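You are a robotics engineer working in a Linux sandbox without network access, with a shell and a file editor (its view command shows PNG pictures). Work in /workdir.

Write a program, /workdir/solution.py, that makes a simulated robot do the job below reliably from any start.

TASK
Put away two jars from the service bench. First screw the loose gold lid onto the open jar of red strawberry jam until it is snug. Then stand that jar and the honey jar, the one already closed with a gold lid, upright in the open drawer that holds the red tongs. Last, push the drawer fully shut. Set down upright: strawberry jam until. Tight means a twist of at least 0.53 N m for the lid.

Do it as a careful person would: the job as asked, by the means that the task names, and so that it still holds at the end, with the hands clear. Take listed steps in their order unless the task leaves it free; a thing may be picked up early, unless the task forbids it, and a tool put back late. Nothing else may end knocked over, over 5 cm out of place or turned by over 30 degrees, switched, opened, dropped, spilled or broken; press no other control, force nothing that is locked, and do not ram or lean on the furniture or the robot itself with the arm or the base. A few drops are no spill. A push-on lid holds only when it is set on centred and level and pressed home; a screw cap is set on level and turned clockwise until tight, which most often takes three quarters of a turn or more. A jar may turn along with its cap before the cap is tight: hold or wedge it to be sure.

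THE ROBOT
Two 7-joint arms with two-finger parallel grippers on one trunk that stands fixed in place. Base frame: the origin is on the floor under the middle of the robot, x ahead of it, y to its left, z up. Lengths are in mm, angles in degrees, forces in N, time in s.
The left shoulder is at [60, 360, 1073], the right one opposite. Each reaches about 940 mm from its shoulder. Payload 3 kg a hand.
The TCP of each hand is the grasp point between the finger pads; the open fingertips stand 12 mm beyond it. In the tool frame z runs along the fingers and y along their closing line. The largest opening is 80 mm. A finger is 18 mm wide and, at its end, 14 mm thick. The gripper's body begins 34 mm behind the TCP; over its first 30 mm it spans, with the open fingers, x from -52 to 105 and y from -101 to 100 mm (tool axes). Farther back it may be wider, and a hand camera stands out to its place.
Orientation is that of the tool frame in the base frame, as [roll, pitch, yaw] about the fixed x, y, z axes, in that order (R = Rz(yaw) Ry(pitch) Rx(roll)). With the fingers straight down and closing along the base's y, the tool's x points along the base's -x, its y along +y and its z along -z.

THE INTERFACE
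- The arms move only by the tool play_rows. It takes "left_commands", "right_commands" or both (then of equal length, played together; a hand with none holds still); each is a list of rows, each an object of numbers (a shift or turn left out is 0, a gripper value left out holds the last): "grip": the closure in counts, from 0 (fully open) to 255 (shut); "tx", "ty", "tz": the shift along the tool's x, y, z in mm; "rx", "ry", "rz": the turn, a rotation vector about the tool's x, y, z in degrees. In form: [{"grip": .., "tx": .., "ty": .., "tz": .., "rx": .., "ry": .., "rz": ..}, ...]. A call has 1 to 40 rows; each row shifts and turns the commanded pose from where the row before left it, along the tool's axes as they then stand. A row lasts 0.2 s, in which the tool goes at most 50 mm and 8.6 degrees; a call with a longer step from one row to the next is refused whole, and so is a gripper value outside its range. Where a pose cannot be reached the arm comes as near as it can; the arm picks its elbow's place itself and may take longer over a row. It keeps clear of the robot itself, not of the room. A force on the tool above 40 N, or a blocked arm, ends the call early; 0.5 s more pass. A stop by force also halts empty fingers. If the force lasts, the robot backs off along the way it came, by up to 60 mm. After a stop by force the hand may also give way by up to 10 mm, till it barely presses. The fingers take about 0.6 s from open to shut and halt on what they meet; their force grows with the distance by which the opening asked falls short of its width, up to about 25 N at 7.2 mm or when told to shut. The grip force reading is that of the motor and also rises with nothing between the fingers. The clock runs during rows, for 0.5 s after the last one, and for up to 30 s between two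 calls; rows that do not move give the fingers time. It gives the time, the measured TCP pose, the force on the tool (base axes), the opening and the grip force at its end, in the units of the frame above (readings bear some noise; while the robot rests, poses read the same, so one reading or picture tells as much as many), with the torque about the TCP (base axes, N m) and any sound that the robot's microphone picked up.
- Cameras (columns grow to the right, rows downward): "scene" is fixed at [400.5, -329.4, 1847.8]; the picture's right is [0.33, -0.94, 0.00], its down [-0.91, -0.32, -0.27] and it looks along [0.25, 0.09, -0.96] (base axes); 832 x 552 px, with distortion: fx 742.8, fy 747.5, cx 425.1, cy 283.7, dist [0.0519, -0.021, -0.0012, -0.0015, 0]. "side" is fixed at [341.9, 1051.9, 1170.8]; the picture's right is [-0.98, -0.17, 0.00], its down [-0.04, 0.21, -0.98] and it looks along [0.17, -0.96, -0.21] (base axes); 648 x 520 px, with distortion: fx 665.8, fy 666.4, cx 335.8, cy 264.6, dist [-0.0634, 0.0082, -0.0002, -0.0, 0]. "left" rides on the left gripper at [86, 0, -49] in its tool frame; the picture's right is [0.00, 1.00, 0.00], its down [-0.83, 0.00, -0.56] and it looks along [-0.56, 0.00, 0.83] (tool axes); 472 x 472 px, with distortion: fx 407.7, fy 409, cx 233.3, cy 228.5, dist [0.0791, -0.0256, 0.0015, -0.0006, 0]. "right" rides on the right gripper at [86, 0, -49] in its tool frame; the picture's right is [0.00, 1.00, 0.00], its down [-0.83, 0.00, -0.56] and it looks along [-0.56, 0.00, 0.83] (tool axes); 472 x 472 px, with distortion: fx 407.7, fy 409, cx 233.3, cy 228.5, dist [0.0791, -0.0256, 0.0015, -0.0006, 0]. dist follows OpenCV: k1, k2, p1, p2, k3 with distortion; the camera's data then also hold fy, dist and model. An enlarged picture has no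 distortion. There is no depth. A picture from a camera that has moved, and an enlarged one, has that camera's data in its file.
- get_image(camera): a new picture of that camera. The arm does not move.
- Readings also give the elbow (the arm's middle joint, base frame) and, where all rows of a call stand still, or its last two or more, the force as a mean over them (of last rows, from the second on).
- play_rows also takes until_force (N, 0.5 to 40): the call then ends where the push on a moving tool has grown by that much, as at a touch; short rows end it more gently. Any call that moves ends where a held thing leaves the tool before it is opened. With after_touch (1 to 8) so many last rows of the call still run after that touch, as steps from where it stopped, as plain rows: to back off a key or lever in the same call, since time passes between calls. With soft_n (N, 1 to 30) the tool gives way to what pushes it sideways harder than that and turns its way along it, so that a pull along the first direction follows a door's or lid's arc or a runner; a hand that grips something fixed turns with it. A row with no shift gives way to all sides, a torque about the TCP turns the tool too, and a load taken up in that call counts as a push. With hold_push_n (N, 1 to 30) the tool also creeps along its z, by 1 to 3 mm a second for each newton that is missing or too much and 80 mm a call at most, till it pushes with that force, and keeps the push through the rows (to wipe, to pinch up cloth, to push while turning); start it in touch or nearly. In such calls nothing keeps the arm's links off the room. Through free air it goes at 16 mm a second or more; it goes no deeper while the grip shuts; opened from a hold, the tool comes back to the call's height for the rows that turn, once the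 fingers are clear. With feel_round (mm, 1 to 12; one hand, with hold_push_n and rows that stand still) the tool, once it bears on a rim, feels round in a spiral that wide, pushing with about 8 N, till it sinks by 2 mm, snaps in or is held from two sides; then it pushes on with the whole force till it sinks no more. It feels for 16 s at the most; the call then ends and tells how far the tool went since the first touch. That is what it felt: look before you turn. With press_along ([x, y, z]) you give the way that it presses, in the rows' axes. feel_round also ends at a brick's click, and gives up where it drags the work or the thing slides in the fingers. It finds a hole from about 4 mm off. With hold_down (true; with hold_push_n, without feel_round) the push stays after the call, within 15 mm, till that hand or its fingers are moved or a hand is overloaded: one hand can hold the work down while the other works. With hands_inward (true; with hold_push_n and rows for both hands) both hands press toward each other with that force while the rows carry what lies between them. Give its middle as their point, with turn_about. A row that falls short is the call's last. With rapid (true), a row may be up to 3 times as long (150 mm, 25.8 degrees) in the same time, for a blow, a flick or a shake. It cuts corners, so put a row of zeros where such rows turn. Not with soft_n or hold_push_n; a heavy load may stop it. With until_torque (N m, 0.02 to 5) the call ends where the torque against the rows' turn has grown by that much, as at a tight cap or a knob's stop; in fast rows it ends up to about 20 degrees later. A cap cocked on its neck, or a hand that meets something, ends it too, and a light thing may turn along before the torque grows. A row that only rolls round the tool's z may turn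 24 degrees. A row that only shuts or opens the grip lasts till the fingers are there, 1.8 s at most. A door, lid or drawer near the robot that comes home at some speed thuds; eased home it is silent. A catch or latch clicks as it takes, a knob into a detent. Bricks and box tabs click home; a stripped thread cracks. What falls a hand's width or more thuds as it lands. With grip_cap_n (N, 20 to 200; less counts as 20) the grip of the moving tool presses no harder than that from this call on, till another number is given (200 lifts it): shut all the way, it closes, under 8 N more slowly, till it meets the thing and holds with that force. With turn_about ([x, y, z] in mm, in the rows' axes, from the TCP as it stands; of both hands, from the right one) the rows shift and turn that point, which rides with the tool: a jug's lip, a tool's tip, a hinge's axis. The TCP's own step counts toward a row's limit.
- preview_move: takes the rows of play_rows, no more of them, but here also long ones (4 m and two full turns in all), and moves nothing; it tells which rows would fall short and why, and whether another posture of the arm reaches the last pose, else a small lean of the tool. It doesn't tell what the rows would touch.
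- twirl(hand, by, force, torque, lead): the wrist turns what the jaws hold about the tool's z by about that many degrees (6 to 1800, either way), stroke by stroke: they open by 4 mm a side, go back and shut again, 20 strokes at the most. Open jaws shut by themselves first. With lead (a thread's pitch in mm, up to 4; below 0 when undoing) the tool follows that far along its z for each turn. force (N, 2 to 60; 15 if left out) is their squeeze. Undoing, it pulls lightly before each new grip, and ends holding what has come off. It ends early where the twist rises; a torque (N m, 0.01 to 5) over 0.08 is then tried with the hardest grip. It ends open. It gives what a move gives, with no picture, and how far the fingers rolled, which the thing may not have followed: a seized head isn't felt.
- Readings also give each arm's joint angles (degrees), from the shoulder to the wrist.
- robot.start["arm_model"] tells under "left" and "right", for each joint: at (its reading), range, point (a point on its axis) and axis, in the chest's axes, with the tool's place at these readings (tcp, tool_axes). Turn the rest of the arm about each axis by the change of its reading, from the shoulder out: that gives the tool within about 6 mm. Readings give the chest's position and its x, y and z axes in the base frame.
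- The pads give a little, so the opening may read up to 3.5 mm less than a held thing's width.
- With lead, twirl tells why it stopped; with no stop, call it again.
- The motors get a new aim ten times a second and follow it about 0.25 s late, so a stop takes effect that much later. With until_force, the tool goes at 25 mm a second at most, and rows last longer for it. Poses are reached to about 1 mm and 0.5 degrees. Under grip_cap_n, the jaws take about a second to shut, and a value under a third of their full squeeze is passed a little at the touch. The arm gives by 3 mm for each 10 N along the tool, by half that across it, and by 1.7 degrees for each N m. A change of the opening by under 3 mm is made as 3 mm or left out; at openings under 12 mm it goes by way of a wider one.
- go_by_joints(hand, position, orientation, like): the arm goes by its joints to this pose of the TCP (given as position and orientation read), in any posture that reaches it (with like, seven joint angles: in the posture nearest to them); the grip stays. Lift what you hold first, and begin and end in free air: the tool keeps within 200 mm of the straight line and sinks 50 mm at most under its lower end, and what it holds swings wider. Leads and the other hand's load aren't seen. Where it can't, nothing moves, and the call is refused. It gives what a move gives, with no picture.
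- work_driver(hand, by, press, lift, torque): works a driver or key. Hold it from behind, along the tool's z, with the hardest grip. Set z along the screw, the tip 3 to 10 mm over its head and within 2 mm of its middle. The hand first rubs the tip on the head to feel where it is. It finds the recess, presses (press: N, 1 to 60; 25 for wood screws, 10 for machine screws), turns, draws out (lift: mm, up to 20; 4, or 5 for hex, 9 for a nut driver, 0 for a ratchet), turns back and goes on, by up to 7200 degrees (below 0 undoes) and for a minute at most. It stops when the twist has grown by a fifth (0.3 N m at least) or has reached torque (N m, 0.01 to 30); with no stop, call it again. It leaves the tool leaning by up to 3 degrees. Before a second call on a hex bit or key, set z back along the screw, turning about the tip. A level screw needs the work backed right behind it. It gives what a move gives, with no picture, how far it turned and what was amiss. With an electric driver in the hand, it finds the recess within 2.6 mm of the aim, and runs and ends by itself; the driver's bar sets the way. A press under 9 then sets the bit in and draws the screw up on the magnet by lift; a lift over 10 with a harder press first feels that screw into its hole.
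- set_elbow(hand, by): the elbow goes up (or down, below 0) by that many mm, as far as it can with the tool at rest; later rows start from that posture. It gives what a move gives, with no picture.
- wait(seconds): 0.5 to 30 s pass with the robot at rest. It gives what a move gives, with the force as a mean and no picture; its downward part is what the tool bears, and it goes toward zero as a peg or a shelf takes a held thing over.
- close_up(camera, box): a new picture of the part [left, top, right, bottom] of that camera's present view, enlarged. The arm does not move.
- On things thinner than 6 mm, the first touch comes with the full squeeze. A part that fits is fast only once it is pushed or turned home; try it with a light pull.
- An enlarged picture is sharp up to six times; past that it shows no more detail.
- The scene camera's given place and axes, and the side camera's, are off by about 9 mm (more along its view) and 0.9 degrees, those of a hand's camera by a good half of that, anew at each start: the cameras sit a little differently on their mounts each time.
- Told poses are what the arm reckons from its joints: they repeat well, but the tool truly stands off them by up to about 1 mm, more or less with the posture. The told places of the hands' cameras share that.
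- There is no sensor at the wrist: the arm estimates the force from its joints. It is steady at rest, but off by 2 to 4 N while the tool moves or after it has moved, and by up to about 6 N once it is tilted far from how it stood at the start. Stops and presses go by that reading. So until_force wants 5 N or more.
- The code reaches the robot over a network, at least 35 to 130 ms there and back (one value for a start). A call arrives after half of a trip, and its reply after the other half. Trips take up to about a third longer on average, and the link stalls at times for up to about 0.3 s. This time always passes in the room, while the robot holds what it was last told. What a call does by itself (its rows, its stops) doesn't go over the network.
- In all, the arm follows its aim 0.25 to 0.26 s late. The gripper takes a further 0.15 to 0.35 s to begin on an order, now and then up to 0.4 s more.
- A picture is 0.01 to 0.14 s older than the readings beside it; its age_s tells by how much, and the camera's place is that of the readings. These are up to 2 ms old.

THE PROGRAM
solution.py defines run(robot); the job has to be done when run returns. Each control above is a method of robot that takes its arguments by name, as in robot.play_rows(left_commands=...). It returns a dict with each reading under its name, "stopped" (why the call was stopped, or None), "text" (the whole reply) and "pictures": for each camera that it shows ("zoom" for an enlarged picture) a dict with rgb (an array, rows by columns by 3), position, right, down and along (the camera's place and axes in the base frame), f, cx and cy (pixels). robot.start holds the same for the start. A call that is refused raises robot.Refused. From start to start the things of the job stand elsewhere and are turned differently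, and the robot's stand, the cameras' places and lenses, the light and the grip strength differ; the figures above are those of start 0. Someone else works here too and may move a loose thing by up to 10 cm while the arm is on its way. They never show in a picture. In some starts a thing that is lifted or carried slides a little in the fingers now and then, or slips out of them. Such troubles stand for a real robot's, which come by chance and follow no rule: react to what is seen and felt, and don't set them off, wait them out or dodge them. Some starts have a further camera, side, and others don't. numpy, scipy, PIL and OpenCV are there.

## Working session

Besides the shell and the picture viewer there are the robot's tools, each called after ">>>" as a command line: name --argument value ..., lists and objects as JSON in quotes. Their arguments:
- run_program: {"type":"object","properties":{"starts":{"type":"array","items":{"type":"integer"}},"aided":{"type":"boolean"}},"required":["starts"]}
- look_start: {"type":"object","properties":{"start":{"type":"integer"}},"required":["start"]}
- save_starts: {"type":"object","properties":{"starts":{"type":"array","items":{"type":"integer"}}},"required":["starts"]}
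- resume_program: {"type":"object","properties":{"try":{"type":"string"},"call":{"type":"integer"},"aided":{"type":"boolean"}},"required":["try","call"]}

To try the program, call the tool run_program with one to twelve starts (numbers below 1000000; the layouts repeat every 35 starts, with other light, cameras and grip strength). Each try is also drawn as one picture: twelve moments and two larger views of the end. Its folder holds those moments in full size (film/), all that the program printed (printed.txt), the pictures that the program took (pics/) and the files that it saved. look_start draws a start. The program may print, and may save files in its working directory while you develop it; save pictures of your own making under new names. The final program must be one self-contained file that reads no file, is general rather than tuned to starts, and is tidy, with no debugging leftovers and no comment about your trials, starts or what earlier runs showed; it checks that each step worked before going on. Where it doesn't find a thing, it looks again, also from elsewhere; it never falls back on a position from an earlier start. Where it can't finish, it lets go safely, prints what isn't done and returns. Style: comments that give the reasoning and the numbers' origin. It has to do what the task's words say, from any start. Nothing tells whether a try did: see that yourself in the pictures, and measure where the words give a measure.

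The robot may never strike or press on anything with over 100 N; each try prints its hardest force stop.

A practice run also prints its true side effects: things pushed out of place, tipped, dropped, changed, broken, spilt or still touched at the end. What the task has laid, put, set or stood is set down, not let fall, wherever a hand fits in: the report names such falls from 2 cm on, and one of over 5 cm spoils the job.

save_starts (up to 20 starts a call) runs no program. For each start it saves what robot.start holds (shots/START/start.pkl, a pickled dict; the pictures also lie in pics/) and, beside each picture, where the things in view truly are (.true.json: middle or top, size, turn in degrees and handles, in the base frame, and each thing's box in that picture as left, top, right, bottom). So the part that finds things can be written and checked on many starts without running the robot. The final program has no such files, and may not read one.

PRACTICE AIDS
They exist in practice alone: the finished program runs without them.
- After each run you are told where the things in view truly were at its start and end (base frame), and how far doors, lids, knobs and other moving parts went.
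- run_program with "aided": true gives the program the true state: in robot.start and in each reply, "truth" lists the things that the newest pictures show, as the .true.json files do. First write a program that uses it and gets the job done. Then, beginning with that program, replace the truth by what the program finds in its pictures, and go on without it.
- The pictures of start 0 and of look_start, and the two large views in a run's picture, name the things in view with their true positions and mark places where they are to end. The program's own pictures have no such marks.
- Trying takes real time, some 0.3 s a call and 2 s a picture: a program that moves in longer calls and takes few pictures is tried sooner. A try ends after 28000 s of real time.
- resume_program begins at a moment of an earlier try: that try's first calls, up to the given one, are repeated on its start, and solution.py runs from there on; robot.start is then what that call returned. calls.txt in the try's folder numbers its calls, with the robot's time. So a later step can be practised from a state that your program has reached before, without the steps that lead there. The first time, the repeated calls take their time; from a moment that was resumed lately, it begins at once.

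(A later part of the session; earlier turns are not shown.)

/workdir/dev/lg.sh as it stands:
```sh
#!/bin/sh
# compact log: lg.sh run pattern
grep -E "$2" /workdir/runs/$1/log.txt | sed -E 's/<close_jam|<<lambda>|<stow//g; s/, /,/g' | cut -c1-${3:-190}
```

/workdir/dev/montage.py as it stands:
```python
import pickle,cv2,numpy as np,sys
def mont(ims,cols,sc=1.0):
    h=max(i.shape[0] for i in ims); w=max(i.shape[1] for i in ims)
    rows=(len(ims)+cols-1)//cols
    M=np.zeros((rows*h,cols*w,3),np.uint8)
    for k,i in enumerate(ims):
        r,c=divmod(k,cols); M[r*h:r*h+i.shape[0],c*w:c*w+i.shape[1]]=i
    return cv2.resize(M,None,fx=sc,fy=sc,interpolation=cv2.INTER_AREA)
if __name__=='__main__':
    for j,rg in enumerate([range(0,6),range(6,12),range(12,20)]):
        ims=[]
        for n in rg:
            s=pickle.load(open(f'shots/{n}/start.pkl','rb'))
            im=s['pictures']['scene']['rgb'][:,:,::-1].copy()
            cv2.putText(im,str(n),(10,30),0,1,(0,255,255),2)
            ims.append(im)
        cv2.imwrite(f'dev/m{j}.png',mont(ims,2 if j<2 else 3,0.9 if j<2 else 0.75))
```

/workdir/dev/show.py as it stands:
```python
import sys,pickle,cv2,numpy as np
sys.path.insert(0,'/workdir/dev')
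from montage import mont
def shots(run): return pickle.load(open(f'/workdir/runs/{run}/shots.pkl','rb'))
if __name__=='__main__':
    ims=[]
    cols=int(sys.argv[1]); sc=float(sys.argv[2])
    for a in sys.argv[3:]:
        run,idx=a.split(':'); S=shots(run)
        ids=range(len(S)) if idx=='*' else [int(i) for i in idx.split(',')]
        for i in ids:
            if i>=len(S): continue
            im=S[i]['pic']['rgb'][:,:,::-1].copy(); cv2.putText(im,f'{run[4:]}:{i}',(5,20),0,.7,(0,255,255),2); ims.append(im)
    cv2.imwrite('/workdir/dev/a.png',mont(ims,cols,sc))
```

```bash
cd /workdir && cat runs/009_start25/printed.txt; dev/lg.sh 009_start25 '.' 330 | sed -E 's/ q \[[-0-9,]*\]//' | cut -c1-215 | sed -n 22,175p
```

```text
Looking again: the jam jar stands awkwardly.
twist 0.84 5
stowed 11.567735301259274 0.6938467025756836
stowed 1.8027756377319946 0.6750745177268982
short -1.794432352232974
    34.1 r swing<travel<fetch<make_handy [905.0,-280.1,1200.1] [-180.0,-49.9,5.4] F [0.1,-0.3,-2.8] Tz -0.21 op 80.0 0.1  
    35.8 r move<travel<fetch<make_handy [904.5,-279.4,1059.8] [-180.0,-49.9,5.4] F [-1.5,-1.1,-3.7] Tz -0.09 op 80.0 0.0  
  PIC 7 right sight<fetch<make_handy 
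    36.8 r move<fetch<make_handy [931.6,-285.3,1059.8] [179.9,-50.1,5.4] F [-3.3,-1.2,-2.6] Tz -0.24 op 80.0 0.0  
  PIC 8 right sight<fetch<make_handy 
>> Looking again: the jam jar stands awkwardly.
    38.6 r move<rise<travel<park<clear_hands [932.3,-285.2,1200.2] [179.9,-50.1,5.4] F [-2.3,-2.3,-4.8] Tz -0.09 op 80.0 0.1  
    42.8 r swing<travel<park<clear_hands [300.2,-500.1,1300.0] [180.0,0.1,179.9] F [1.7,-2.0,-3.2] Tz -0.12 op 80.0 0.0  
    45.6 r swing<travel<survey [520.2,-179.6,1340.1] [-179.8,-0.1,144.8] F [1.1,-3.7,-2.6] Tz -0.22 op 80.0 0.1  
  PIC 9 right survey 
    47.2 r swing<travel<survey [520.2,-180.4,1340.3] [-180.0,-0.2,-179.8] F [1.1,-1.8,-2.0] Tz -0.16 op 80.0 0.1  
  PIC 10 right survey 
    48.9 r swing<travel<survey [520.1,-180.2,1340.3] [179.9,-0.3,-145.0] F [0.8,-1.6,-3.9] Tz 0.06 op 80.0 0.1  
  PIC 11 right survey 
    51.3 r swing<travel<park<survey [299.9,-500.0,1300.1] [179.9,0.1,-179.8] F [2.0,-2.3,-3.6] Tz -0.01 op 80.0 0.0  
    54.1 l swing<travel<survey [520.3,179.6,1339.8] [179.8,-0.2,-144.9] F [-0.8,0.4,-0.3] Tz -0.11 op 80.0 0.1  
  PIC 12 left survey 
    55.8 l swing<travel<survey [520.3,179.7,1340.0] [179.9,-0.3,180.0] F [-2.6,-0.8,-0.5] Tz -0.01 op 80.0 0.0  
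  PIC 13 left survey 
    57.5 l swing<travel<survey [519.8,179.9,1340.1] [180.0,0.0,144.7] F [-1.7,-0.6,-0.6] Tz -0.15 op 80.0 0.1  
  PIC 14 left survey 
    60.0 l swing<travel<park<survey [299.7,499.5,1299.7] [-180.0,-0.1,179.8] F [-1.4,0.7,-2.1] Tz 0.01 op 80.0 0.0  
    66.0 r swing<travel<fetch<make_handy [914.0,-281.9,1199.9] [179.9,-61.9,5.2] F [-2.8,-2.7,-2.8] Tz -0.08 op 80.0 0.1  
    67.7 r move<travel<fetch<make_handy [914.1,-280.2,1060.4] [180.0,-62.0,5.6] F [-2.1,-0.5,-3.2] Tz -0.23 op 80.0 0.0  
  PIC 15 right sight<fetch<make_handy 
    69.4 r move<take<fetch<make_handy [933.1,-285.1,1027.6] [-179.3,-62.3,4.4] F [-2.9,0.3,-3.4] Tz -0.25 op 80.0 0.1  
    73.3 r feel<take<fetch<make_handy [985.0,-279.3,998.2] [179.1,-61.8,5.9] F [-1.7,-1.4,-3.6] Tz -0.16 op 80.0 0.0  
    75.0 r close<take<fetch<make_handy [985.4,-279.6,1001.0] [179.0,-62.1,6.1] F [-0.3,-2.7,1.0] Tz -0.1 op 54.5 40.0  str[984,-280,952]y14t0
    76.5 r move<carry<put_down<make_handy [985.8,-279.3,1020.7] [179.8,-61.8,5.3] F [-0.3,-3.3,-7.8] Tz 0.04 op 54.5 40.0  str[984,-279,971]y14t0
    77.4 r move<carry<put_down<make_handy [985.3,-280.0,1023.6] [179.8,-61.8,5.3] F [-0.3,-3.8,-8.0] Tz 0.06 op 54.5 39.9  str[984,-280,974]y14t0
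    79.7 r move<carry<put_down<make_handy [813.3,-283.6,1023.8] [-179.2,-62.0,5.5] F [-2.8,-2.8,-7.6] Tz -0.06 op 54.5 39.4  str[811,-283,974]y15t1
    80.6 r move<carry<lower<put_down<make_handy [814.6,-283.7,1013.7] [179.9,-62.3,5.7] F [-1.5,-4.3,-8.5] Tz 0.05 op 54.5 39.4  str[813,-283,964]y15t1
    84.2 r feel<lower<put_down<make_handy [813.5,-283.2,1001.3] [179.9,-62.0,5.8] F [-0.9,-1.7,-8.0] Tz -0.13 op 54.5 39.3 STOP  the force on the tool changed by as much as was asked; the commanded pose now lies on 
    85.3 r open<lower<put_down<make_handy [813.6,-283.3,1001.5] [179.9,-62.0,5.8] F [-1.2,-2.6,-5.1] Tz -0.1 op 80.0 0.0  str[811,-282,951]y15t0
    87.3 r move<lower<put_down<make_handy [761.4,-288.0,1029.6] [180.0,-62.0,5.7] F [-1.2,-3.6,-6.0] Tz 0.07 op 80.0 0.0  
    90.5 r move<rise<travel<set_lid_on [761.2,-289.2,1200.5] [179.9,-62.0,5.8] F [-0.5,-1.7,-3.4] Tz -0.09 op 80.0 0.1  
    97.5 r swing<travel<set_lid_on [735.3,-117.3,1199.5] [-180.0,0.2,95.1] F [0.3,-1.5,-2.8] Tz -0.14 op 80.0 0.0  
    99.2 r move<travel<set_lid_on [778.9,-100.7,1060.1] [-180.0,0.2,94.6] F [-0.9,-3.3,-2.1] Tz -0.09 op 80.0 0.0  
  PIC 16 right sight<pinpoint<set_lid_on 
   104.9 r move<pinpoint<set_lid_on [779.2,-95.5,1060.3] [179.8,0.3,-85.2] F [1.7,-0.4,-2.6] Tz -0.14 op 80.0 0.0  
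  PIC 17 right sight<pinpoint<set_lid_on 
   113.3 r feel<take<set_lid_on [780.0,-97.9,915.9] [-179.8,0.3,-85.3] F [0.3,-2.6,-2.6] Tz -0.13 op 80.0 0.1  
   115.0 r close<take<set_lid_on [780.0,-97.9,915.8] [-179.8,0.3,-85.3] F [0.3,-2.6,-2.6] Tz -0.13 op 59.7 39.7  
   118.0 r move<carry<set_lid_on [779.1,-97.5,1060.3] [-179.8,-0.4,-85.4] F [0.4,-2.2,-3.6] Tz -0.15 op 59.7 40.3  lid[779,-98,1051]y-90t1
   122.5 r move<carry<set_lid_on [814.1,-283.4,1079.9] [-179.9,-0.3,140.9] F [-2.8,-2.9,-2.7] Tz -0.09 op 59.7 39.2  lid[814,-283,1071]y136t1
  PIC 18 right sight<pinpoint<set_lid_on 
   128.1 r move<pinpoint<set_lid_on [811.9,-282.8,1079.7] [-179.9,0.0,-39.2] F [0.0,-3.0,-2.5] Tz -0.06 op 59.7 39.8  lid[812,-283,1071]y-44t0
  PIC 19 right sight<pinpoint<set_lid_on 
   130.2 r move<set_lid_on [812.0,-282.8,1027.3] [-179.9,-0.1,-39.2] F [-0.6,-2.6,-2.2] Tz -0.09 op 59.7 39.6  lid[812,-283,1019]y-44t0
   135.3 r feel<set_lid_on [812.0,-282.6,1011.2] [180.0,-0.1,-39.2] F [0.3,-3.7,-1.0] Tz -0.02 op 59.7 39.6 STOP  the force on the tool changed by as much as was asked; the commanded pose now lies on the row's line,
   139.0 r spin<run_lid_down [812.4,-282.3,1009.4] [-180.0,0.7,170.9] F [-1.5,-2.5,13.5] Tz 0.0 op 59.7 39.0  str[812,-282,951]y11t0 lid[812,-282,1001]y168t0
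   140.6 r open<regrip<run_lid_down [812.4,-282.3,1009.3] [-180.0,0.7,170.9] F [0.2,-2.8,-2.1] Tz -0.01 op 79.5 0.1  
   141.5 r move<regrip<run_lid_down [811.1,-283.9,1002.3] [-180.0,-0.7,170.8] F [0.0,0.0,-4.3] Tz 0.06 op 79.5 0.1  
   143.6 r spin<regrip<run_lid_down [811.3,-283.0,1002.4] [179.6,0.4,-38.7] F [2.0,-2.6,-4.0] Tz -0.25 op 79.5 0.0  
   144.4 r move<regrip<run_lid_down [811.9,-284.3,1004.9] [-179.9,0.3,-39.6] F [1.5,-3.5,-3.5] Tz -0.15 op 79.5 0.1  
   145.2 r move<regrip<run_lid_down [811.0,-282.7,1006.2] [179.9,-0.1,-39.1] F [-0.2,-3.9,-2.7] Tz -0.08 op 79.5 0.1  
   146.8 r close<regrip<run_lid_down [811.3,-282.2,1006.9] [179.8,-0.2,-39.0] F [0.4,-2.6,-2.2] Tz -0.07 op 59.4 40.8  str[812,-283,952]y11t0 lid[812,-283,1001]y168t0
   150.3 r spin<run_lid_down [812.7,-282.9,1005.4] [180.0,0.8,171.0] F [1.7,-2.9,13.6] Tz 0.11 op 59.4 39.9  str[812,-283,951]y-38t0 lid[812,-283,1000]y17t0
   151.9 r open<regrip<run_lid_down [812.8,-283.1,1005.4] [180.0,0.8,171.0] F [0.4,-3.1,-2.2] Tz -0.02 op 80.0 0.1  
   152.7 r move<regrip<run_lid_down [810.3,-282.5,1001.9] [-179.9,-0.6,170.5] F [1.0,-0.7,-1.8] Tz -0.14 op 80.0 0.2  
   153.4 r move<regrip<run_lid_down [812.0,-283.0,1010.5] [-179.9,0.1,171.0] F [1.3,-1.0,-3.1] Tz -0.13 op 80.0 0.1  
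   155.6 r spin<regrip<run_lid_down [811.6,-283.4,1011.9] [179.8,0.1,-38.8] F [-0.1,-2.6,-2.7] Tz -0.16 op 80.0 0.2  
   156.3 r move<regrip<run_lid_down [812.2,-283.3,1005.4] [-179.6,0.0,-39.7] F [2.8,-2.3,-2.5] Tz -0.11 op 80.0 0.0  
   157.9 r close<regrip<run_lid_down [811.9,-283.1,1004.9] [-179.6,0.0,-39.7] F [2.7,-1.4,-1.3] Tz -0.13 op 60.0 39.9  
   161.5 r spin<run_lid_down [813.4,-282.9,1003.9] [-179.8,0.9,170.9] F [-0.6,-1.4,11.9] Tz 0.1 op 60.0 40.2  str[814,-283,951]y174t0 lid[814,-283,1000]y-132t0
   163.1 r open<regrip<run_lid_down [813.6,-283.2,1003.8] [-179.8,1.0,170.8] F [-0.6,-1.0,-3.7] Tz -0.01 op 80.0 0.0  str[813,-292,951]y173t0 lid[813,-292,1000]y-133t0
   163.8 r move<regrip<run_lid_down [809.9,-283.6,1000.0] [179.7,-0.9,170.4] F [0.0,-3.1,-3.5] Tz 0.03 op 80.0 0.0  
   164.6 r move<regrip<run_lid_down [811.9,-282.9,1012.5] [180.0,0.2,171.0] F [0.0,-2.6,-4.2] Tz -0.01 op 80.0 0.1  
   166.1 r spin<regrip<run_lid_down [812.3,-283.1,1012.3] [-179.9,-0.2,-98.8] F [1.1,-2.5,-3.3] Tz -0.16 op 80.0 0.1  str[813,-292,951]y174t0 lid[813,-292,1000]y-132t0
   166.8 r move<regrip<run_lid_down [811.4,-283.4,1006.1] [-179.9,-0.1,-99.3] F [0.1,-2.8,-4.3] Tz -0.12 op 80.0 0.0  
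   168.5 r close<regrip<run_lid_down [811.1,-282.9,1006.2] [179.7,0.1,-99.5] F [0.4,-3.8,-3.5] Tz -0.06 op 60.0 40.4  str[811,-291,952]y174t2 lid[810,-291,1000]y-132t2
   170.1 r move<carry<tighten [811.6,-282.9,1017.9] [-179.9,0.2,-99.5] F [1.9,-2.6,-7.5] Tz -0.17 op 59.7 39.4  str[812,-291,964]y174t2 lid[810,-291,1012]y-132t2
   173.0 l swing<tighten [540.4,245.4,1200.0] [170.8,89.7,80.6] F [0.4,-0.2,-0.5] Tz 0.05 op 80.0 0.0  str[812,-291,964]y175t2 lid[810,-291,1012]y-132t3
   175.6 r move<carry<tighten [773.3,-286.5,1200.1] [-179.6,0.0,-99.0] F [3.1,-2.6,-8.8] Tz -0.08 op 59.7 39.7  str[774,-295,1146]y175t3 lid[772,-294,1194]y-131t3
   179.5 r move<carry<tighten [539.1,-0.8,1199.9] [179.8,-0.1,-52.9] F [0.2,-2.8,-9.7] Tz -0.14 op 59.7 39.4  str[546,-6,1146]y-138t2 lid[544,-7,1194]y-85t2
   181.3 l move<tighten [540.2,145.9,1130.5] [-4.8,89.6,-94.7] F [0.5,0.6,-0.2] Tz -0.03 op 80.0 0.0  str[546,-6,1147]y-138t2 lid[544,-7,1195]y-84t2
   184.6 l move<tighten [541.0,5.9,1129.6] [163.0,90.0,73.1] F [4.2,1.7,-0.3] Tz -0.25 op 80.0 0.1  str[545,-7,1147]y-138t2 lid[543,-7,1195]y-84t2
   186.1 l close<tighten [542.0,6.9,1128.9] [-131.9,89.6,138.3] F [5.9,2.0,0.1] Tz 0.08 op 69.0 40.2  str[542,-6,1147]y-138t1 lid[542,-7,1195]y-84t1
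   187.0 r spin<tighten [537.9,-0.5,1201.1] [179.1,0.2,-55.3] F [-6.8,-6.4,-5.2] Tz 0.27 op 59.7 38.9  str[542,-6,1147]y-139t1 lid[542,-7,1195]y-86t1
   188.0 r spin<tighten [538.1,-1.0,1201.6] [179.4,0.0,-58.2] F [-5.2,-5.5,-7.5] Tz 0.31 op 59.4 37.9  str[541,-6,1147]y-139t1 lid[542,-7,1195]y-88t1
   188.9 r spin<tighten [537.7,-0.9,1201.4] [179.7,0.0,-61.1] F [-2.8,-6.9,-6.0] Tz 0.49 op 59.4 38.3  lid[541,-7,1195]y-90t1
   189.9 r spin<tighten [538.5,-1.0,1201.6] [179.6,0.2,-63.8] F [-4.9,-4.7,-8.4] Tz 0.51 op 59.4 37.8  lid[541,-6,1195]y-92t1
   190.8 r spin<tighten [538.4,-0.6,1201.4] [179.5,0.0,-66.7] F [-4.1,-4.1,-7.2] Tz 0.6 op 59.2 37.7  lid[541,-6,1195]y-95t1
>> twist 0.84 5
   193.0 l open<tighten [541.0,7.3,1127.5] [-75.9,89.1,-167.4] F [1.9,1.0,-0.4] Tz -0.1 op 80.0 0.0  str[542,-6,1145]y-141t1 lid[542,-6,1193]y-96t1
   195.4 l move<tighten [535.5,144.0,1133.0] [125.5,89.0,37.2] F [0.6,-0.7,-0.6] Tz 0.17 op 80.0 0.1  str[542,-6,1145]y-140t1
   196.1 l move<tighten [539.3,146.4,1130.0] [119.7,89.9,29.5] F [0.9,0.1,-0.2] Tz 0.01 op 80.0 0.0  str[541,-5,1145]y-140t1 lid[542,-6,1193]y-95t1
   197.9 l move<tighten [541.1,245.7,1200.3] [168.3,89.8,78.3] F [1.8,-0.4,-1.0] Tz -0.41 op 80.0 0.1  str[542,-5,1145]y-140t1
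   200.8 l swing<travel<park<tighten [299.8,500.2,1300.3] [-180.0,-0.1,-179.9] F [-1.4,-0.3,0.1] Tz -0.09 op 80.0 0.0  str[542,-6,1145]y-140t0 lid[542,-6,1193]y-95t0
   204.8 r move<carry [569.7,-83.4,1200.1] [179.8,0.2,-179.8] F [-0.7,-3.5,-7.3] Tz -0.12 op 59.2 37.8  str[563,-83,1145]y109t0 lid[563,-83,1193]y153t0
   210.5 r move<carry<lower [569.1,-83.1,727.5] [-179.8,-0.1,179.8] F [1.6,-5.0,-6.7] Tz -0.01 op 59.2 37.5  str[562,-83,673]y109t1 lid[562,-83,721]y153t1
   213.5 r feel<lower [569.2,-83.4,717.1] [-179.9,-0.1,179.8] F [0.1,-2.5,-4.3] Tz -0.05 op 59.2 37.9 STOP  the force on the tool changed by as much as was asked; the commanded pose now lies on the row's line,as far
   214.7 r open<lower [569.3,-83.3,717.2] [-179.9,-0.1,179.8] F [-0.1,-2.7,-1.4] Tz -0.08 op 80.0 0.1  str[561,-84,661]y109t0 lid[561,-84,710]y153t0
   216.4 r move<lower [569.1,-83.6,777.0] [-179.9,-0.1,179.8] F [1.0,-2.4,-3.6] Tz -0.2 op 80.0 0.1  
   217.2 r move [568.8,-83.9,806.8] [179.9,0.1,-179.6] F [1.6,-2.6,-2.6] Tz -0.06 op 80.0 0.1  
  PIC 20 right stow 
>> stowed 11.567735301259274 0.6938467025756836
   220.2 r move<rise [567.7,-84.9,1200.0] [179.9,0.3,179.9] F [-0.1,-4.6,-4.1] Tz -0.25 op 80.0 0.0  
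   225.9 r swing<travel<fetch<make_handy [778.2,-4.3,1199.9] [179.9,-20.0,26.3] F [-1.5,-2.2,-3.1] Tz -0.15 op 80.0 0.0  
   227.6 r move<travel<fetch<make_handy [777.6,-3.7,1060.0] [179.9,-20.0,26.2] F [-0.9,-3.2,-2.9] Tz 0.05 op 80.0 0.1  
  PIC 21 right sight<fetch<make_handy 
   228.6 r move<take<fetch<make_handy [782.5,1.7,1052.4] [179.9,-20.0,26.8] F [-1.1,-3.1,-1.7] Tz 0.04 op 80.0 0.0  
   232.8 r feel<take<fetch<make_handy [802.6,11.6,997.3] [-179.7,-19.9,26.3] F [-0.1,-2.5,-3.2] Tz -0.07 op 80.0 0.1  
   234.4 r close<take<fetch<make_handy [802.1,11.6,996.8] [-179.9,-19.9,26.3] F [-0.9,-3.2,-3.3] Tz -0.1 op 57.7 40.5  
   236.0 r move<carry<put_down<make_handy [802.4,10.9,1020.9] [-179.8,-19.9,26.3] F [-0.4,0.3,-9.1] Tz -0.14 op 57.7 40.0  hon[800,11,972]y77t1
   237.6 r move<carry<put_down<make_handy [733.1,17.0,1021.3] [-180.0,-20.0,28.9] F [1.4,-1.9,-10.0] Tz 0.05 op 57.7 39.8  hon[731,17,972]y80t1
   238.3 r move<carry<lower<put_down<make_handy [734.3,17.6,1010.2] [-179.9,-20.0,29.4] F [-2.5,-0.5,-8.5] Tz -0.1 op 57.7 40.0  hon[732,17,961]y80t1
   242.0 r feel<lower<put_down<make_handy [733.5,16.8,997.5] [-179.9,-19.9,29.4] F [1.3,-2.3,-5.5] Tz 0.08 op 57.7 40.1 STOP  the force on the tool changed by as much as was asked; the commanded pose now lies on the
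   243.1 r open<lower<put_down<make_handy [733.5,16.7,997.6] [-179.8,-20.4,29.4] F [1.1,-2.6,-3.9] Tz 0.05 op 79.8 0.1  hon[731,17,948]y80t0
   244.9 r move<lower<put_down<make_handy [715.2,5.8,1054.3] [-179.9,-19.9,28.9] F [-1.4,-0.7,-4.1] Tz -0.15 op 79.8 0.1  
   246.7 r move<rise<travel<park<alone<fetch [714.6,7.3,1199.6] [179.5,-20.0,29.1] F [0.3,-2.5,-4.8] Tz -0.11 op 79.8 0.0  
   250.9 r swing<travel<park<alone<fetch [300.0,-499.7,1300.1] [180.0,0.3,179.8] F [1.0,-1.6,-3.9] Tz -0.07 op 79.8 0.2  
   254.1 l swing<travel<fetch [698.3,35.0,1199.8] [179.7,-0.1,153.1] F [-1.5,-1.4,-1.0] Tz 0.0 op 80.0 0.0  
   255.8 l move<travel<fetch [732.7,15.6,1081.2] [-179.5,0.1,153.1] F [-0.2,0.0,-0.3] Tz -0.17 op 80.0 0.0  
  PIC 22 left sight<fetch 
   261.2 l feel<take<fetch [731.8,18.0,994.5] [179.7,0.2,152.7] F [-1.2,-0.5,0.2] Tz 0.06 op 80.0 0.2  
   262.9 l close<take<fetch [731.6,17.6,994.4] [179.5,0.2,152.7] F [-1.7,-0.6,0.4] Tz 0.05 op 58.3 39.9  hon[731,18,948]y80t0
   264.6 l move<carry [731.9,17.9,1019.1] [-179.6,-0.2,152.7] F [-2.3,-0.3,-5.0] Tz -0.09 op 58.3 39.8  hon[731,18,973]y80t1
   267.2 l move<carry [569.2,115.8,1018.4] [179.9,0.2,-179.6] F [-0.4,-0.9,-5.8] Tz 0.01 op 58.3 40.0  hon[569,116,972]y108t0
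   271.2 l move<carry<lower [569.6,115.5,720.1] [-180.0,0.2,179.9] F [-0.7,0.0,-4.4] Tz 0.04 op 58.3 39.6  hon[570,115,674]y107t1
   274.9 l feel<lower [569.5,116.2,705.3] [-179.8,-0.2,179.9] F [-0.8,-0.8,-5.8] Tz 0.16 op 58.3 40.2 STOP  the force on the tool changed by as much as was asked; the commanded pose now lies on the row's line,as far
   276.0 l open<lower [569.6,116.2,705.4] [-179.8,-0.2,179.9] F [-1.1,-0.5,-0.7] Tz 0.11 op 80.0 0.1  hon[569,115,658]y107t0
   277.9 l move<lower [569.2,116.8,764.8] [180.0,0.3,179.9] F [-0.9,0.1,-1.4] Tz -0.16 op 80.0 0.0  
   278.6 l move [569.7,117.0,795.0] [179.9,-0.4,179.9] F [-0.8,-0.6,-0.5] Tz -0.11 op 80.0 0.2  
  PIC 23 left stow 
>> stowed 1.8027756377319946 0.6750745177268982
   281.8 l move<rise [568.7,116.9,1200.5] [-180.0,0.0,-179.8] F [-0.2,-1.2,0.0] Tz -0.34 op 80.0 0.0  
   284.4 l swing<travel<park<alone<shut_drawer [299.9,500.3,1300.0] [-179.9,0.2,-179.9] F [-0.6,0.5,-1.1] Tz -0.13 op 80.0 0.0  
   286.9 r swing<travel<shut_drawer [407.9,-62.8,1200.1] [-180.0,0.0,180.0] F [0.5,-4.5,-3.7] Tz -0.12 op 79.8 0.2  
   290.1 r move<travel<shut_drawer [407.7,-64.4,800.4] [-180.0,0.0,180.0] F [0.4,-2.8,-1.1] Tz -0.16 op 79.8 0.0  
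   291.4 r close<shut_drawer [407.7,-64.4,800.4] [-180.0,0.0,180.0] F [0.5,-2.8,-1.2] Tz -0.16 op 0.0 31.3  
   293.9 r move<shut_drawer [407.7,-63.2,645.7] [-180.0,12.1,179.9] F [-1.3,-2.5,-1.7] Tz 0.01 op 0.0 30.8  
   299.7 r shut_drawer [527.3,-63.3,642.5] [-179.9,27.5,-180.0] F [-3.5,-1.5,-6.3] Tz -0.18 op 0.0 30.8  str[654,-84,661]y109t0 hon[661,115,658]y107t0 lid[654,-84,710]y153t0
   306.0 r shut_drawer [659.2,-63.4,648.1] [180.0,28.3,-180.0] F [-1.4,-1.2,-3.9] Tz -0.11 op 0.0 30.8  heard: click str[804,-84,661]y109t0 hon[811,115,658]y107t0 lid[804,-84,710]y153t0
   312.1 r shut_drawer [674.4,-62.5,643.2] [-179.7,27.7,-179.7] F [-2.7,-2.6,-3.2] Tz -0.1 op 0.0 31.1 STOP  the force on the tool changed by as much as was asked; the commanded pose now lies on the row's line,as fa
>> short -1.794432352232974
   314.9 r move<shut_drawer [553.0,-63.3,654.9] [-179.9,27.9,-179.8] F [0.2,-1.7,-3.2] Tz -0.02 op 0.0 30.9  
   316.4 r open<shut_drawer [552.9,-63.2,654.8] [-179.9,27.9,-179.8] F [0.1,-1.7,-3.2] Tz -0.02 op 80.0 0.1  
   320.2 r move<rise<travel<park<clear_hands [551.3,-63.1,1200.4] [179.9,28.0,179.8] F [0.0,-1.5,-3.9] Tz -0.08 op 80.0 0.1  
   324.4 r swing<travel<park<clear_hands [299.6,-500.0,1300.0] [179.9,0.1,179.9] F [0.6,-1.6,-2.6] Tz -0.13 op 80.0 0.1  
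```

```bash
cd /workdir && for r in 009_start0 009_start4 009_start22 009_start30 009_start7 009_start9 009_start13 007_start1; do echo == $r; dev/lg.sh $r 'run_lid_down' 330 | grep -E ' (spin<run|open<|close<)' | sed -E 's/ q \[[-0-9,]*\]//; s/<regrip//; s/<run_lid_down//' | cut -c1-175 | head -9; done
```

```text
== 009_start0
    82.9 r spin [803.9,-368.9,1008.8] [-179.8,0.1,164.3] F [-2.4,-1.5,12.0] Tz 0.04 op 59.5 23.7  str[803,-368,952]y0t0 lid[803,-368,1001]y-116t0
    84.5 r open [803.8,-369.2,1008.7] [-179.9,0.1,164.3] F [0.1,0.2,-0.1] Tz -0.03 op 79.6 0.1  str[803,-368,951]y-1t0
    90.3 r close [803.5,-372.4,1006.1] [180.0,0.0,-45.7] F [0.0,-0.2,-0.5] Tz 0.01 op 60.1 24.8  str[801,-369,952]y-1t0 lid[801,-369,1001]y-117t0
    94.0 r spin [805.3,-372.3,1004.2] [179.9,0.9,164.6] F [2.8,-1.2,12.6] Tz 0.1 op 60.1 24.9  str[809,-373,952]y-29t0 lid[808,-373,1000]y94t0
    95.6 r open [805.3,-372.4,1004.2] [-180.0,0.9,164.5] F [-0.9,-0.2,-0.4] Tz -0.02 op 80.0 0.2  str[807,-380,951]y-30t0 lid[807,-380,1000]y93t0
   102.0 r close [802.8,-372.2,1006.5] [-179.5,-0.1,-45.5] F [0.1,-0.9,0.6] Tz 0.14 op 0.0 17.5  str[774,-345,952]y39t0 lid[774,-345,1000]y162t0
== 009_start4
    96.3 r spin [663.1,-790.3,1008.9] [179.9,0.3,129.7] F [1.4,0.4,10.0] Tz 0.01 op 60.3 31.8  str[663,-791,951]y-171t0 lid[663,-791,1001]y-163t0
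    97.9 r open [663.0,-790.3,1008.9] [179.9,0.3,129.7] F [-0.1,-0.1,0.7] Tz -0.05 op 80.0 0.1  
   103.3 r close [662.5,-790.0,1005.5] [179.7,0.1,-81.0] F [0.7,0.9,-1.6] Tz -0.23 op 59.8 32.1  str[662,-791,951]y-171t0 lid[662,-791,1001]y-162t0
   107.1 r spin [663.4,-789.8,1004.1] [179.4,0.3,129.0] F [-0.4,1.5,11.3] Tz 0.02 op 59.8 31.5  str[662,-790,951]y146t0 lid[662,-790,1000]y48t0
   108.6 r open [663.4,-789.8,1004.1] [179.5,0.3,129.0] F [0.4,0.4,0.5] Tz -0.04 op 79.8 0.1  str[663,-790,951]y146t0 lid[663,-790,1000]y48t0
   114.2 r close [662.6,-790.2,1005.8] [179.9,-0.2,-81.1] F [1.9,0.0,-2.3] Tz -0.23 op 59.5 31.7  str[662,-790,952]y146t0 lid[662,-790,1000]y48t0
   117.7 r spin [662.4,-790.7,1004.2] [180.0,0.4,129.0] F [-1.1,0.6,13.3] Tz 0.04 op 59.5 32.4  str[662,-792,951]y-1t0 lid[662,-792,1000]y-102t0
   119.7 r open [662.3,-790.7,1004.1] [180.0,0.3,129.1] F [0.5,0.5,-0.2] Tz -0.02 op 80.0 0.1  str[659,-795,951]y-1t0 lid[659,-795,1000]y-101t0
   125.1 r close [661.3,-790.0,1005.0] [179.6,0.3,-141.1] F [-0.3,0.2,-2.1] Tz 0.05 op 60.5 32.2  str[658,-793,952]y-1t0 lid[658,-793,1000]y-101t0
== 009_start22
   100.8 r spin [789.8,-567.8,1008.9] [180.0,0.5,149.0] F [1.4,1.0,11.3] Tz 0.13 op 60.2 28.7  str[790,-567,952]y84t0 lid[790,-567,1001]y-41t0
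   102.3 r open [789.9,-567.7,1008.8] [180.0,0.5,149.0] F [-1.2,0.4,-0.4] Tz 0.14 op 80.0 0.1  str[790,-567,951]y84t0
   107.8 r close [789.0,-567.5,1006.0] [-179.8,0.1,-61.3] F [0.0,0.1,-0.8] Tz 0.11 op 60.0 28.6  str[789,-567,952]y84t0 lid[789,-567,1001]y-41t0
   111.3 r spin [789.5,-568.6,1004.4] [179.8,0.3,148.6] F [-1.5,-0.4,13.4] Tz 0.32 op 60.0 29.2  str[789,-567,951]y51t0 lid[789,-567,1000]y170t0
   112.9 r open [790.0,-568.8,1004.1] [179.7,0.3,148.5] F [-1.0,0.4,1.0] Tz 0.26 op 80.0 0.3  str[793,-560,951]y50t0 lid[793,-560,1000]y169t0
   118.3 r close [788.6,-567.5,1007.0] [-179.9,0.0,-61.0] F [-0.2,-0.6,3.5] Tz 0.11 op 59.5 28.6  str[788,-563,952]y50t2 lid[787,-564,1000]y169t2
   121.9 r spin [788.1,-567.8,1006.7] [179.2,0.5,149.0] F [-1.8,1.7,11.6] Tz 0.18 op 59.5 29.2  str[790,-569,952]y-93t1 lid[791,-569,1000]y19t1
   124.1 r open [787.1,-568.3,1006.6] [179.2,0.4,149.1] F [0.0,0.6,0.7] Tz 0.12 op 79.5 0.1  str[788,-569,951]y-93t0 lid[788,-569,1000]y19t0
   129.0 r close [788.7,-568.2,1005.8] [-180.0,-0.2,-121.4] F [0.0,0.9,0.4] Tz 0.15 op 60.5 29.2  str[788,-569,951]y-94t0
== 009_start30
   111.4 l spin [747.2,77.7,1009.3] [179.9,0.0,53.1] F [-2.8,0.1,12.3] Tz -0.05 op 60.2 24.6  str[748,79,951]y68t0 lid[748,79,1001]y-160t0
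   113.0 l open [747.1,77.8,1009.3] [179.9,0.0,53.0] F [0.2,-1.3,1.6] Tz -0.04 op 79.9 0.0  
   118.8 l close [747.0,78.5,1006.8] [179.9,-0.2,-157.7] F [0.4,0.5,0.7] Tz -0.06 op 60.0 25.4  
   122.3 l spin [747.8,77.7,1005.3] [179.5,0.0,52.6] F [0.4,-1.0,12.8] Tz 0.17 op 59.8 25.2  str[747,77,951]y25t0 lid[747,77,1000]y51t0
   123.9 l open [747.9,77.8,1005.3] [179.5,0.0,52.6] F [-0.2,-0.4,1.1] Tz 0.19 op 79.7 0.0  
   129.4 l close [747.5,77.9,1005.3] [179.9,-0.3,-157.5] F [-2.2,-0.5,0.0] Tz 0.02 op 59.8 24.4  str[747,78,952]y25t0 lid[747,78,1000]y50t0
   133.0 l spin [748.2,78.0,1004.3] [179.7,0.0,52.5] F [-0.1,0.3,12.7] Tz 0.14 op 59.8 25.2  str[748,78,951]y-123t0 lid[748,78,1000]y-100t0
   134.7 l open [748.1,78.2,1004.3] [179.8,0.0,52.4] F [-0.4,1.2,0.6] Tz 0.08 op 79.7 0.1  
   139.7 l close [747.6,78.5,1005.7] [180.0,-0.1,142.3] F [-0.7,-0.2,0.2] Tz 0.04 op 60.5 25.3  
== 009_start7
   131.9 r spin [735.1,-202.7,1008.8] [-179.8,0.1,178.1] F [0.0,-3.3,11.2] Tz -0.17 op 59.9 26.7  str[735,-203,951]y164t0 lid[735,-203,1001]y-126t0
   133.5 r open [735.0,-202.7,1008.7] [-179.9,0.1,178.0] F [-0.8,-2.6,-0.4] Tz -0.19 op 80.1 0.0  
   138.9 r close [734.6,-203.2,1006.0] [179.9,0.1,-32.2] F [-0.3,0.6,-0.8] Tz -0.07 op 60.5 26.6  str[734,-203,952]y164t0 lid[734,-203,1001]y-126t0
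   142.5 r spin [735.9,-204.5,1004.0] [179.9,0.4,177.8] F [1.2,-1.3,10.1] Tz -0.08 op 60.5 27.7  str[736,-204,951]y119t0 lid[736,-204,1000]y84t0
   144.1 r open [735.9,-204.5,1004.1] [179.9,0.4,177.8] F [1.4,-1.1,-0.7] Tz -0.13 op 80.1 0.1  str[735,-211,951]y119t0 lid[735,-211,1000]y85t0
   149.5 r close [734.8,-202.7,1007.0] [-179.8,-0.3,-32.0] F [-0.8,-1.6,3.2] Tz -0.05 op 60.5 26.6  str[739,-205,951]y120t0 lid[739,-205,1000]y86t0
   153.1 r spin [735.7,-202.5,1003.8] [-179.9,0.4,178.3] F [-0.6,0.5,13.1] Tz -0.08 op 60.2 26.3  str[731,-203,951]y-26t0 lid[731,-203,1000]y-61t0
   154.7 r open [735.7,-202.5,1003.8] [-179.9,0.4,178.2] F [0.5,0.2,1.5] Tz -0.2 op 80.1 0.1  str[732,-198,951]y-26t0 lid[732,-198,1000]y-61t0
   159.6 r close [734.1,-203.3,1005.7] [-180.0,0.1,-92.3] F [2.2,0.6,1.2] Tz -0.03 op 59.9 27.3  str[733,-198,952]y-26t1 lid[734,-198,1000]y-61t1
== 009_start9
    78.0 r spin [668.7,-232.6,1010.7] [180.0,0.1,176.7] F [-1.3,-2.2,10.3] Tz 0.12 op 59.5 26.8  str[668,-233,951]y170t0 lid[668,-233,1001]y-132t0
    79.5 r open [668.6,-232.7,1010.8] [180.0,0.1,176.7] F [0.1,-0.3,0.4] Tz 0.16 op 80.0 0.1  str[668,-235,951]y170t0 lid[668,-235,1001]y-132t0
    85.4 r close [667.9,-233.4,1006.1] [-179.7,0.2,-33.3] F [-0.8,-0.1,0.4] Tz 0.16 op 59.9 28.8  str[669,-234,952]y170t0 lid[669,-234,1001]y-132t1
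    89.0 r spin [670.1,-232.7,1004.2] [-179.9,0.6,176.7] F [0.9,0.6,10.9] Tz 0.2 op 59.9 28.7  str[670,-233,951]y129t0 lid[670,-233,1000]y78t0
    90.4 r open [670.1,-232.7,1004.2] [-179.9,0.6,176.7] F [0.2,0.3,-0.1] Tz 0.09 op 79.8 0.1  
    96.1 r close [668.1,-231.8,1005.5] [-179.9,0.1,-33.4] F [-0.8,-0.1,-0.1] Tz 0.15 op 60.3 28.7  
    99.7 r spin [669.4,-232.0,1003.6] [180.0,0.3,176.5] F [0.8,-0.1,13.7] Tz 0.32 op 60.5 29.0  str[668,-232,951]y-20t0 lid[668,-232,1000]y-72t0
   101.3 r open [669.3,-232.0,1003.5] [180.0,0.3,176.5] F [-0.1,1.1,1.5] Tz 0.14 op 80.0 0.1  
   106.2 r close [667.6,-232.5,1006.7] [179.8,0.4,-93.8] F [-0.4,-0.7,-1.1] Tz 0.08 op 59.8 28.8  
== 009_start13
   105.3 l spin [666.5,-80.1,1008.9] [179.7,0.3,39.2] F [-2.6,1.5,11.0] Tz 0.14 op 60.2 36.1  str[667,-79,951]y10t0 lid[667,-79,1001]y155t0
   106.9 l open [666.5,-80.1,1008.9] [179.7,0.3,39.2] F [0.8,-0.2,0.0] Tz 0.13 op 80.0 0.0  
   112.7 l close [666.3,-78.7,1006.4] [179.5,-0.1,-171.5] F [0.9,0.6,0.4] Tz -0.01 op 60.2 35.6  str[667,-79,952]y10t0
   116.3 l spin [667.0,-79.5,1004.3] [180.0,-0.3,39.0] F [-0.2,0.9,10.6] Tz 0.05 op 60.0 35.0  str[667,-80,951]y-30t0 lid[667,-80,1000]y7t0
   117.7 l open [667.1,-79.4,1004.4] [180.0,-0.3,39.0] F [0.2,1.3,0.6] Tz -0.11 op 80.0 0.0  str[661,-73,951]y-31t0 lid[661,-73,1000]y6t0
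   123.6 l close [666.3,-78.2,1005.9] [179.8,0.1,-171.2] F [0.7,0.4,0.2] Tz -0.2 op 59.5 35.9  str[661,-78,952]y-31t2 lid[661,-79,1000]y6t2
   127.2 l spin [667.3,-79.2,1004.2] [179.8,-0.5,39.0] F [1.6,0.9,13.3] Tz -0.01 op 59.5 35.4  str[671,-77,951]y-177t0 lid[671,-77,1000]y-143t0
   128.6 l open [667.2,-79.2,1004.2] [179.8,-0.4,38.9] F [1.7,1.2,0.3] Tz -0.08 op 80.0 0.1  str[672,-78,951]y-178t0 lid[672,-78,1000]y-143t0
   133.6 l close [666.6,-77.9,1006.1] [179.7,-0.2,128.9] F [1.1,1.3,0.2] Tz 0.04 op 60.4 35.7  str[669,-80,952]y-178t1 lid[669,-81,1000]y-143t1
== 007_start1
    73.5 r spin [691.1,-199.2,1008.9] [-179.9,0.4,178.8] F [-0.5,-0.3,12.3] Tz 0.1 op 59.8 38.1 
    74.9 r open [691.0,-199.2,1008.7] [-179.9,0.4,178.8] F [0.2,0.4,0.0] Tz 0.07 op 80.0 0.0 
    82.0 r close [688.7,-199.1,1007.5] [-179.9,-0.3,-30.5] F [1.8,3.3,0.2] Tz 0.01 op 59.5 38.9 
    85.6 r spin [689.7,-198.3,1005.8] [180.0,0.6,179.8] F [0.0,1.9,10.1] Tz 0.0 op 59.5 38.4 
    87.0 r open [689.6,-198.4,1005.8] [-179.9,0.6,179.8] F [2.1,0.2,-0.7] Tz -0.05 op 80.0 0.1 
    94.2 r close [689.7,-199.1,1007.0] [-179.7,-0.2,-30.7] F [1.5,1.7,-0.8] Tz -0.07 op 59.5 38.5 
    97.7 r spin [691.9,-200.0,1006.6] [-179.9,0.7,179.2] F [2.8,-0.2,11.3] Tz 0.09 op 59.5 39.1 
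    99.1 r open [691.9,-200.1,1006.5] [-179.9,0.7,179.2] F [0.8,0.6,-0.2] Tz 0.04 op 79.4 0.1 
   105.1 r close [690.1,-198.9,1007.2] [179.9,0.1,-90.7] F [1.3,1.3,-0.6] Tz -0.02 op 60.2 39.0 
```

```bash
cd /workdir && python3 dev/show.py 3 1.0 009_start25:15,16,18,19,20,21
```

```text
(no output)
```

View /workdir/dev/a.png

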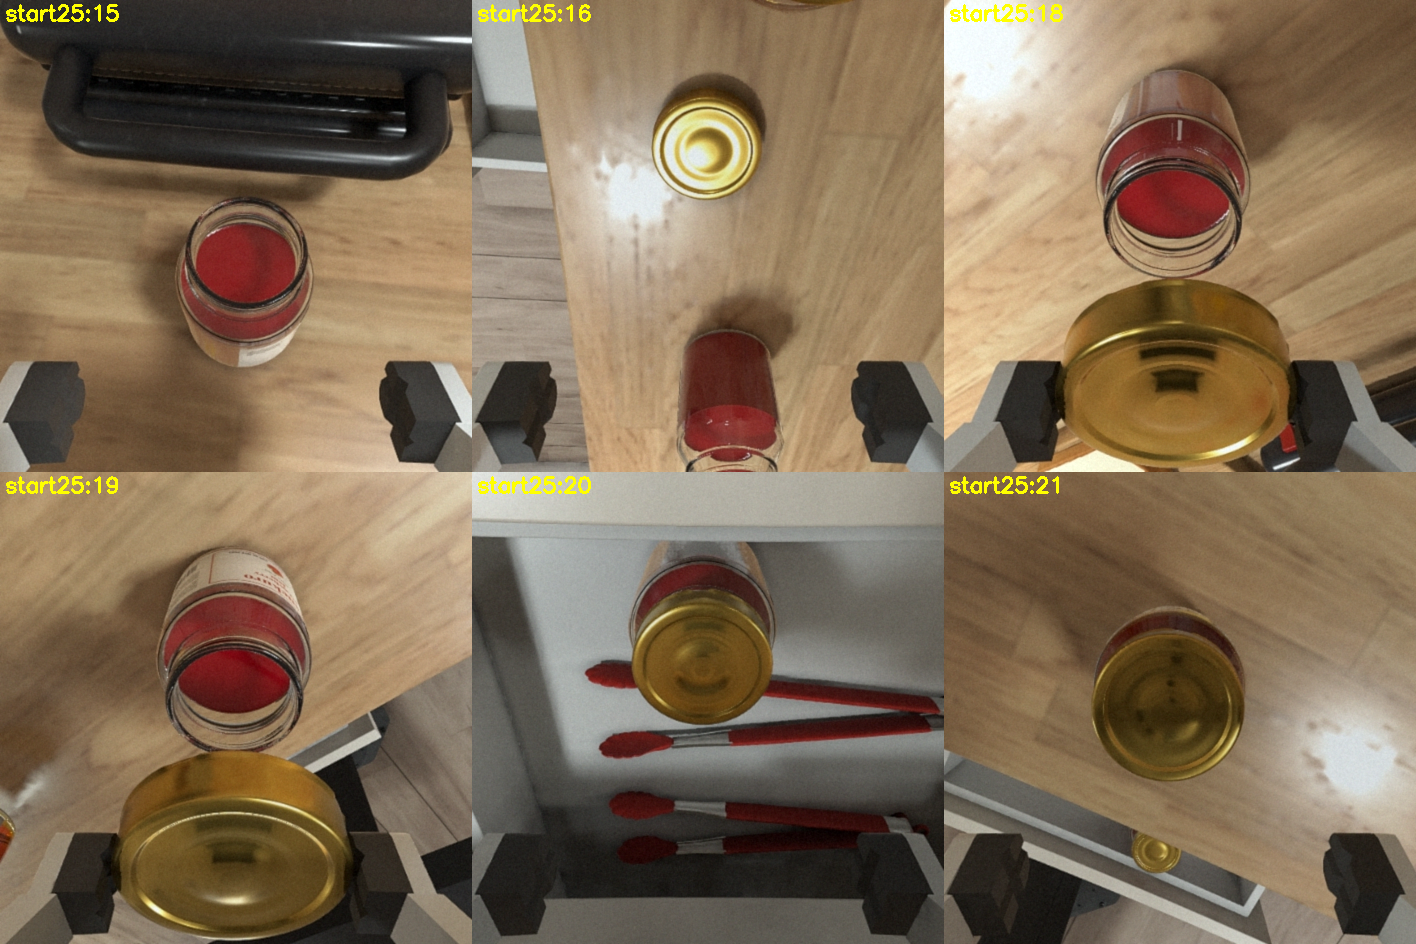

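```bash
cd /workdir && grep -l "left the tool" runs/*/log.txt; for r in $(grep -l "left the tool" runs/*/log.txt); do echo == $r; grep -B2 -A3 "left the tool" $r | sed -E 's/ q \[[-0-9, ]*\]//; s/, /,/g' | cut -c1-330 | head -14; done
```

```text
runs/009_start13/log.txt
runs/009_start9/log.txt
== runs/009_start13/log.txt
   199.6 l close<take<fetch<stow<<lambda> [745.9,284.9,995.3] [-179.9,0.1,173.3] F [-0.1,0.5,0.7] Tz 0.1 op 57.8 35.7  
   201.3 l move<carry<stow<<lambda> [745.9,284.9,1019.8] [179.7,-0.2,173.3] F [-0.1,-0.2,-5.3] Tz -0.11 op 57.8 35.8  hon[746,285,973]y21t1
   203.4 l move<carry<stow<<lambda> [648.0,240.9,1020.0] [179.8,0.0,175.3] F [0.5,0.7,0.1] Tz 0.0 op 0.0 27.7 STOP  the held thing left the tool; the commanded pose is now the measured one hon[706,268,948]y20t0
>> Looking again: the left arm was stopped: stopped in row 6 (left hand): the held thing left the tool; the commanded pose is now the measured one.
   205.0 l open<clear_hands [648.0,240.7,1020.2] [179.8,0.0,175.3] F [0.4,0.1,0.0] Tz -0.02 op 80.0 0.1  
   207.0 l move<rise<travel<park<clear_hands [647.7,241.3,1199.7] [179.8,0.0,175.3] F [1.3,1.0,-0.1] Tz -0.17 op 80.0 0.1  
   209.4 l swing<travel<park<clear_hands [299.6,500.0,1299.8] [-179.9,0.2,179.9] F [0.4,0.6,0.7] Tz 0.1 op 80.0 0.1  
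== runs/009_start9/log.txt
   176.7 l feel<take<fetch<make_handy<stow<<lambda> [849.5,98.2,995.7] [-180.0,-19.9,-18.9] F [0.1,0.8,-0.4] Tz 0.1 op 80.0 0.1  
   178.4 l close<take<fetch<make_handy<stow<<lambda> [849.7,98.5,995.9] [179.9,-20.0,-18.8] F [0.3,1.6,-0.3] Tz 0.05 op 58.8 29.1  hon[849,99,948]y-3t0
   180.2 l move<carry<put_down<make_handy<stow<<lambda> [849.4,98.8,1021.0] [179.9,-19.9,-18.3] F [-1.5,2.5,0.1] Tz 0.0 op 48.8 0.0 STOP  the held thing left the tool; the commanded pose is now the measured one hon[846,99,949]y-3t2
>> Looking again: the left arm was stopped: stopped in row 5 (left hand): the held thing left the tool; the commanded pose is now the measured one.
   181.1 l move<carry<put_down<clear_hands [849.3,98.6,1020.9] [179.9,-19.9,-18.3] F [-1.5,3.0,1.0] Tz 0.07 op 0.0 21.9  hon[847,97,948]y-9t0
>> Looking again: the honey jar slipped out of the left hand.
   182.5 l open<clear_hands [849.3,98.6,1021.1] [179.9,-19.9,-18.3] F [-1.4,2.9,0.9] Tz 0.06 op 80.0 0.0  
```

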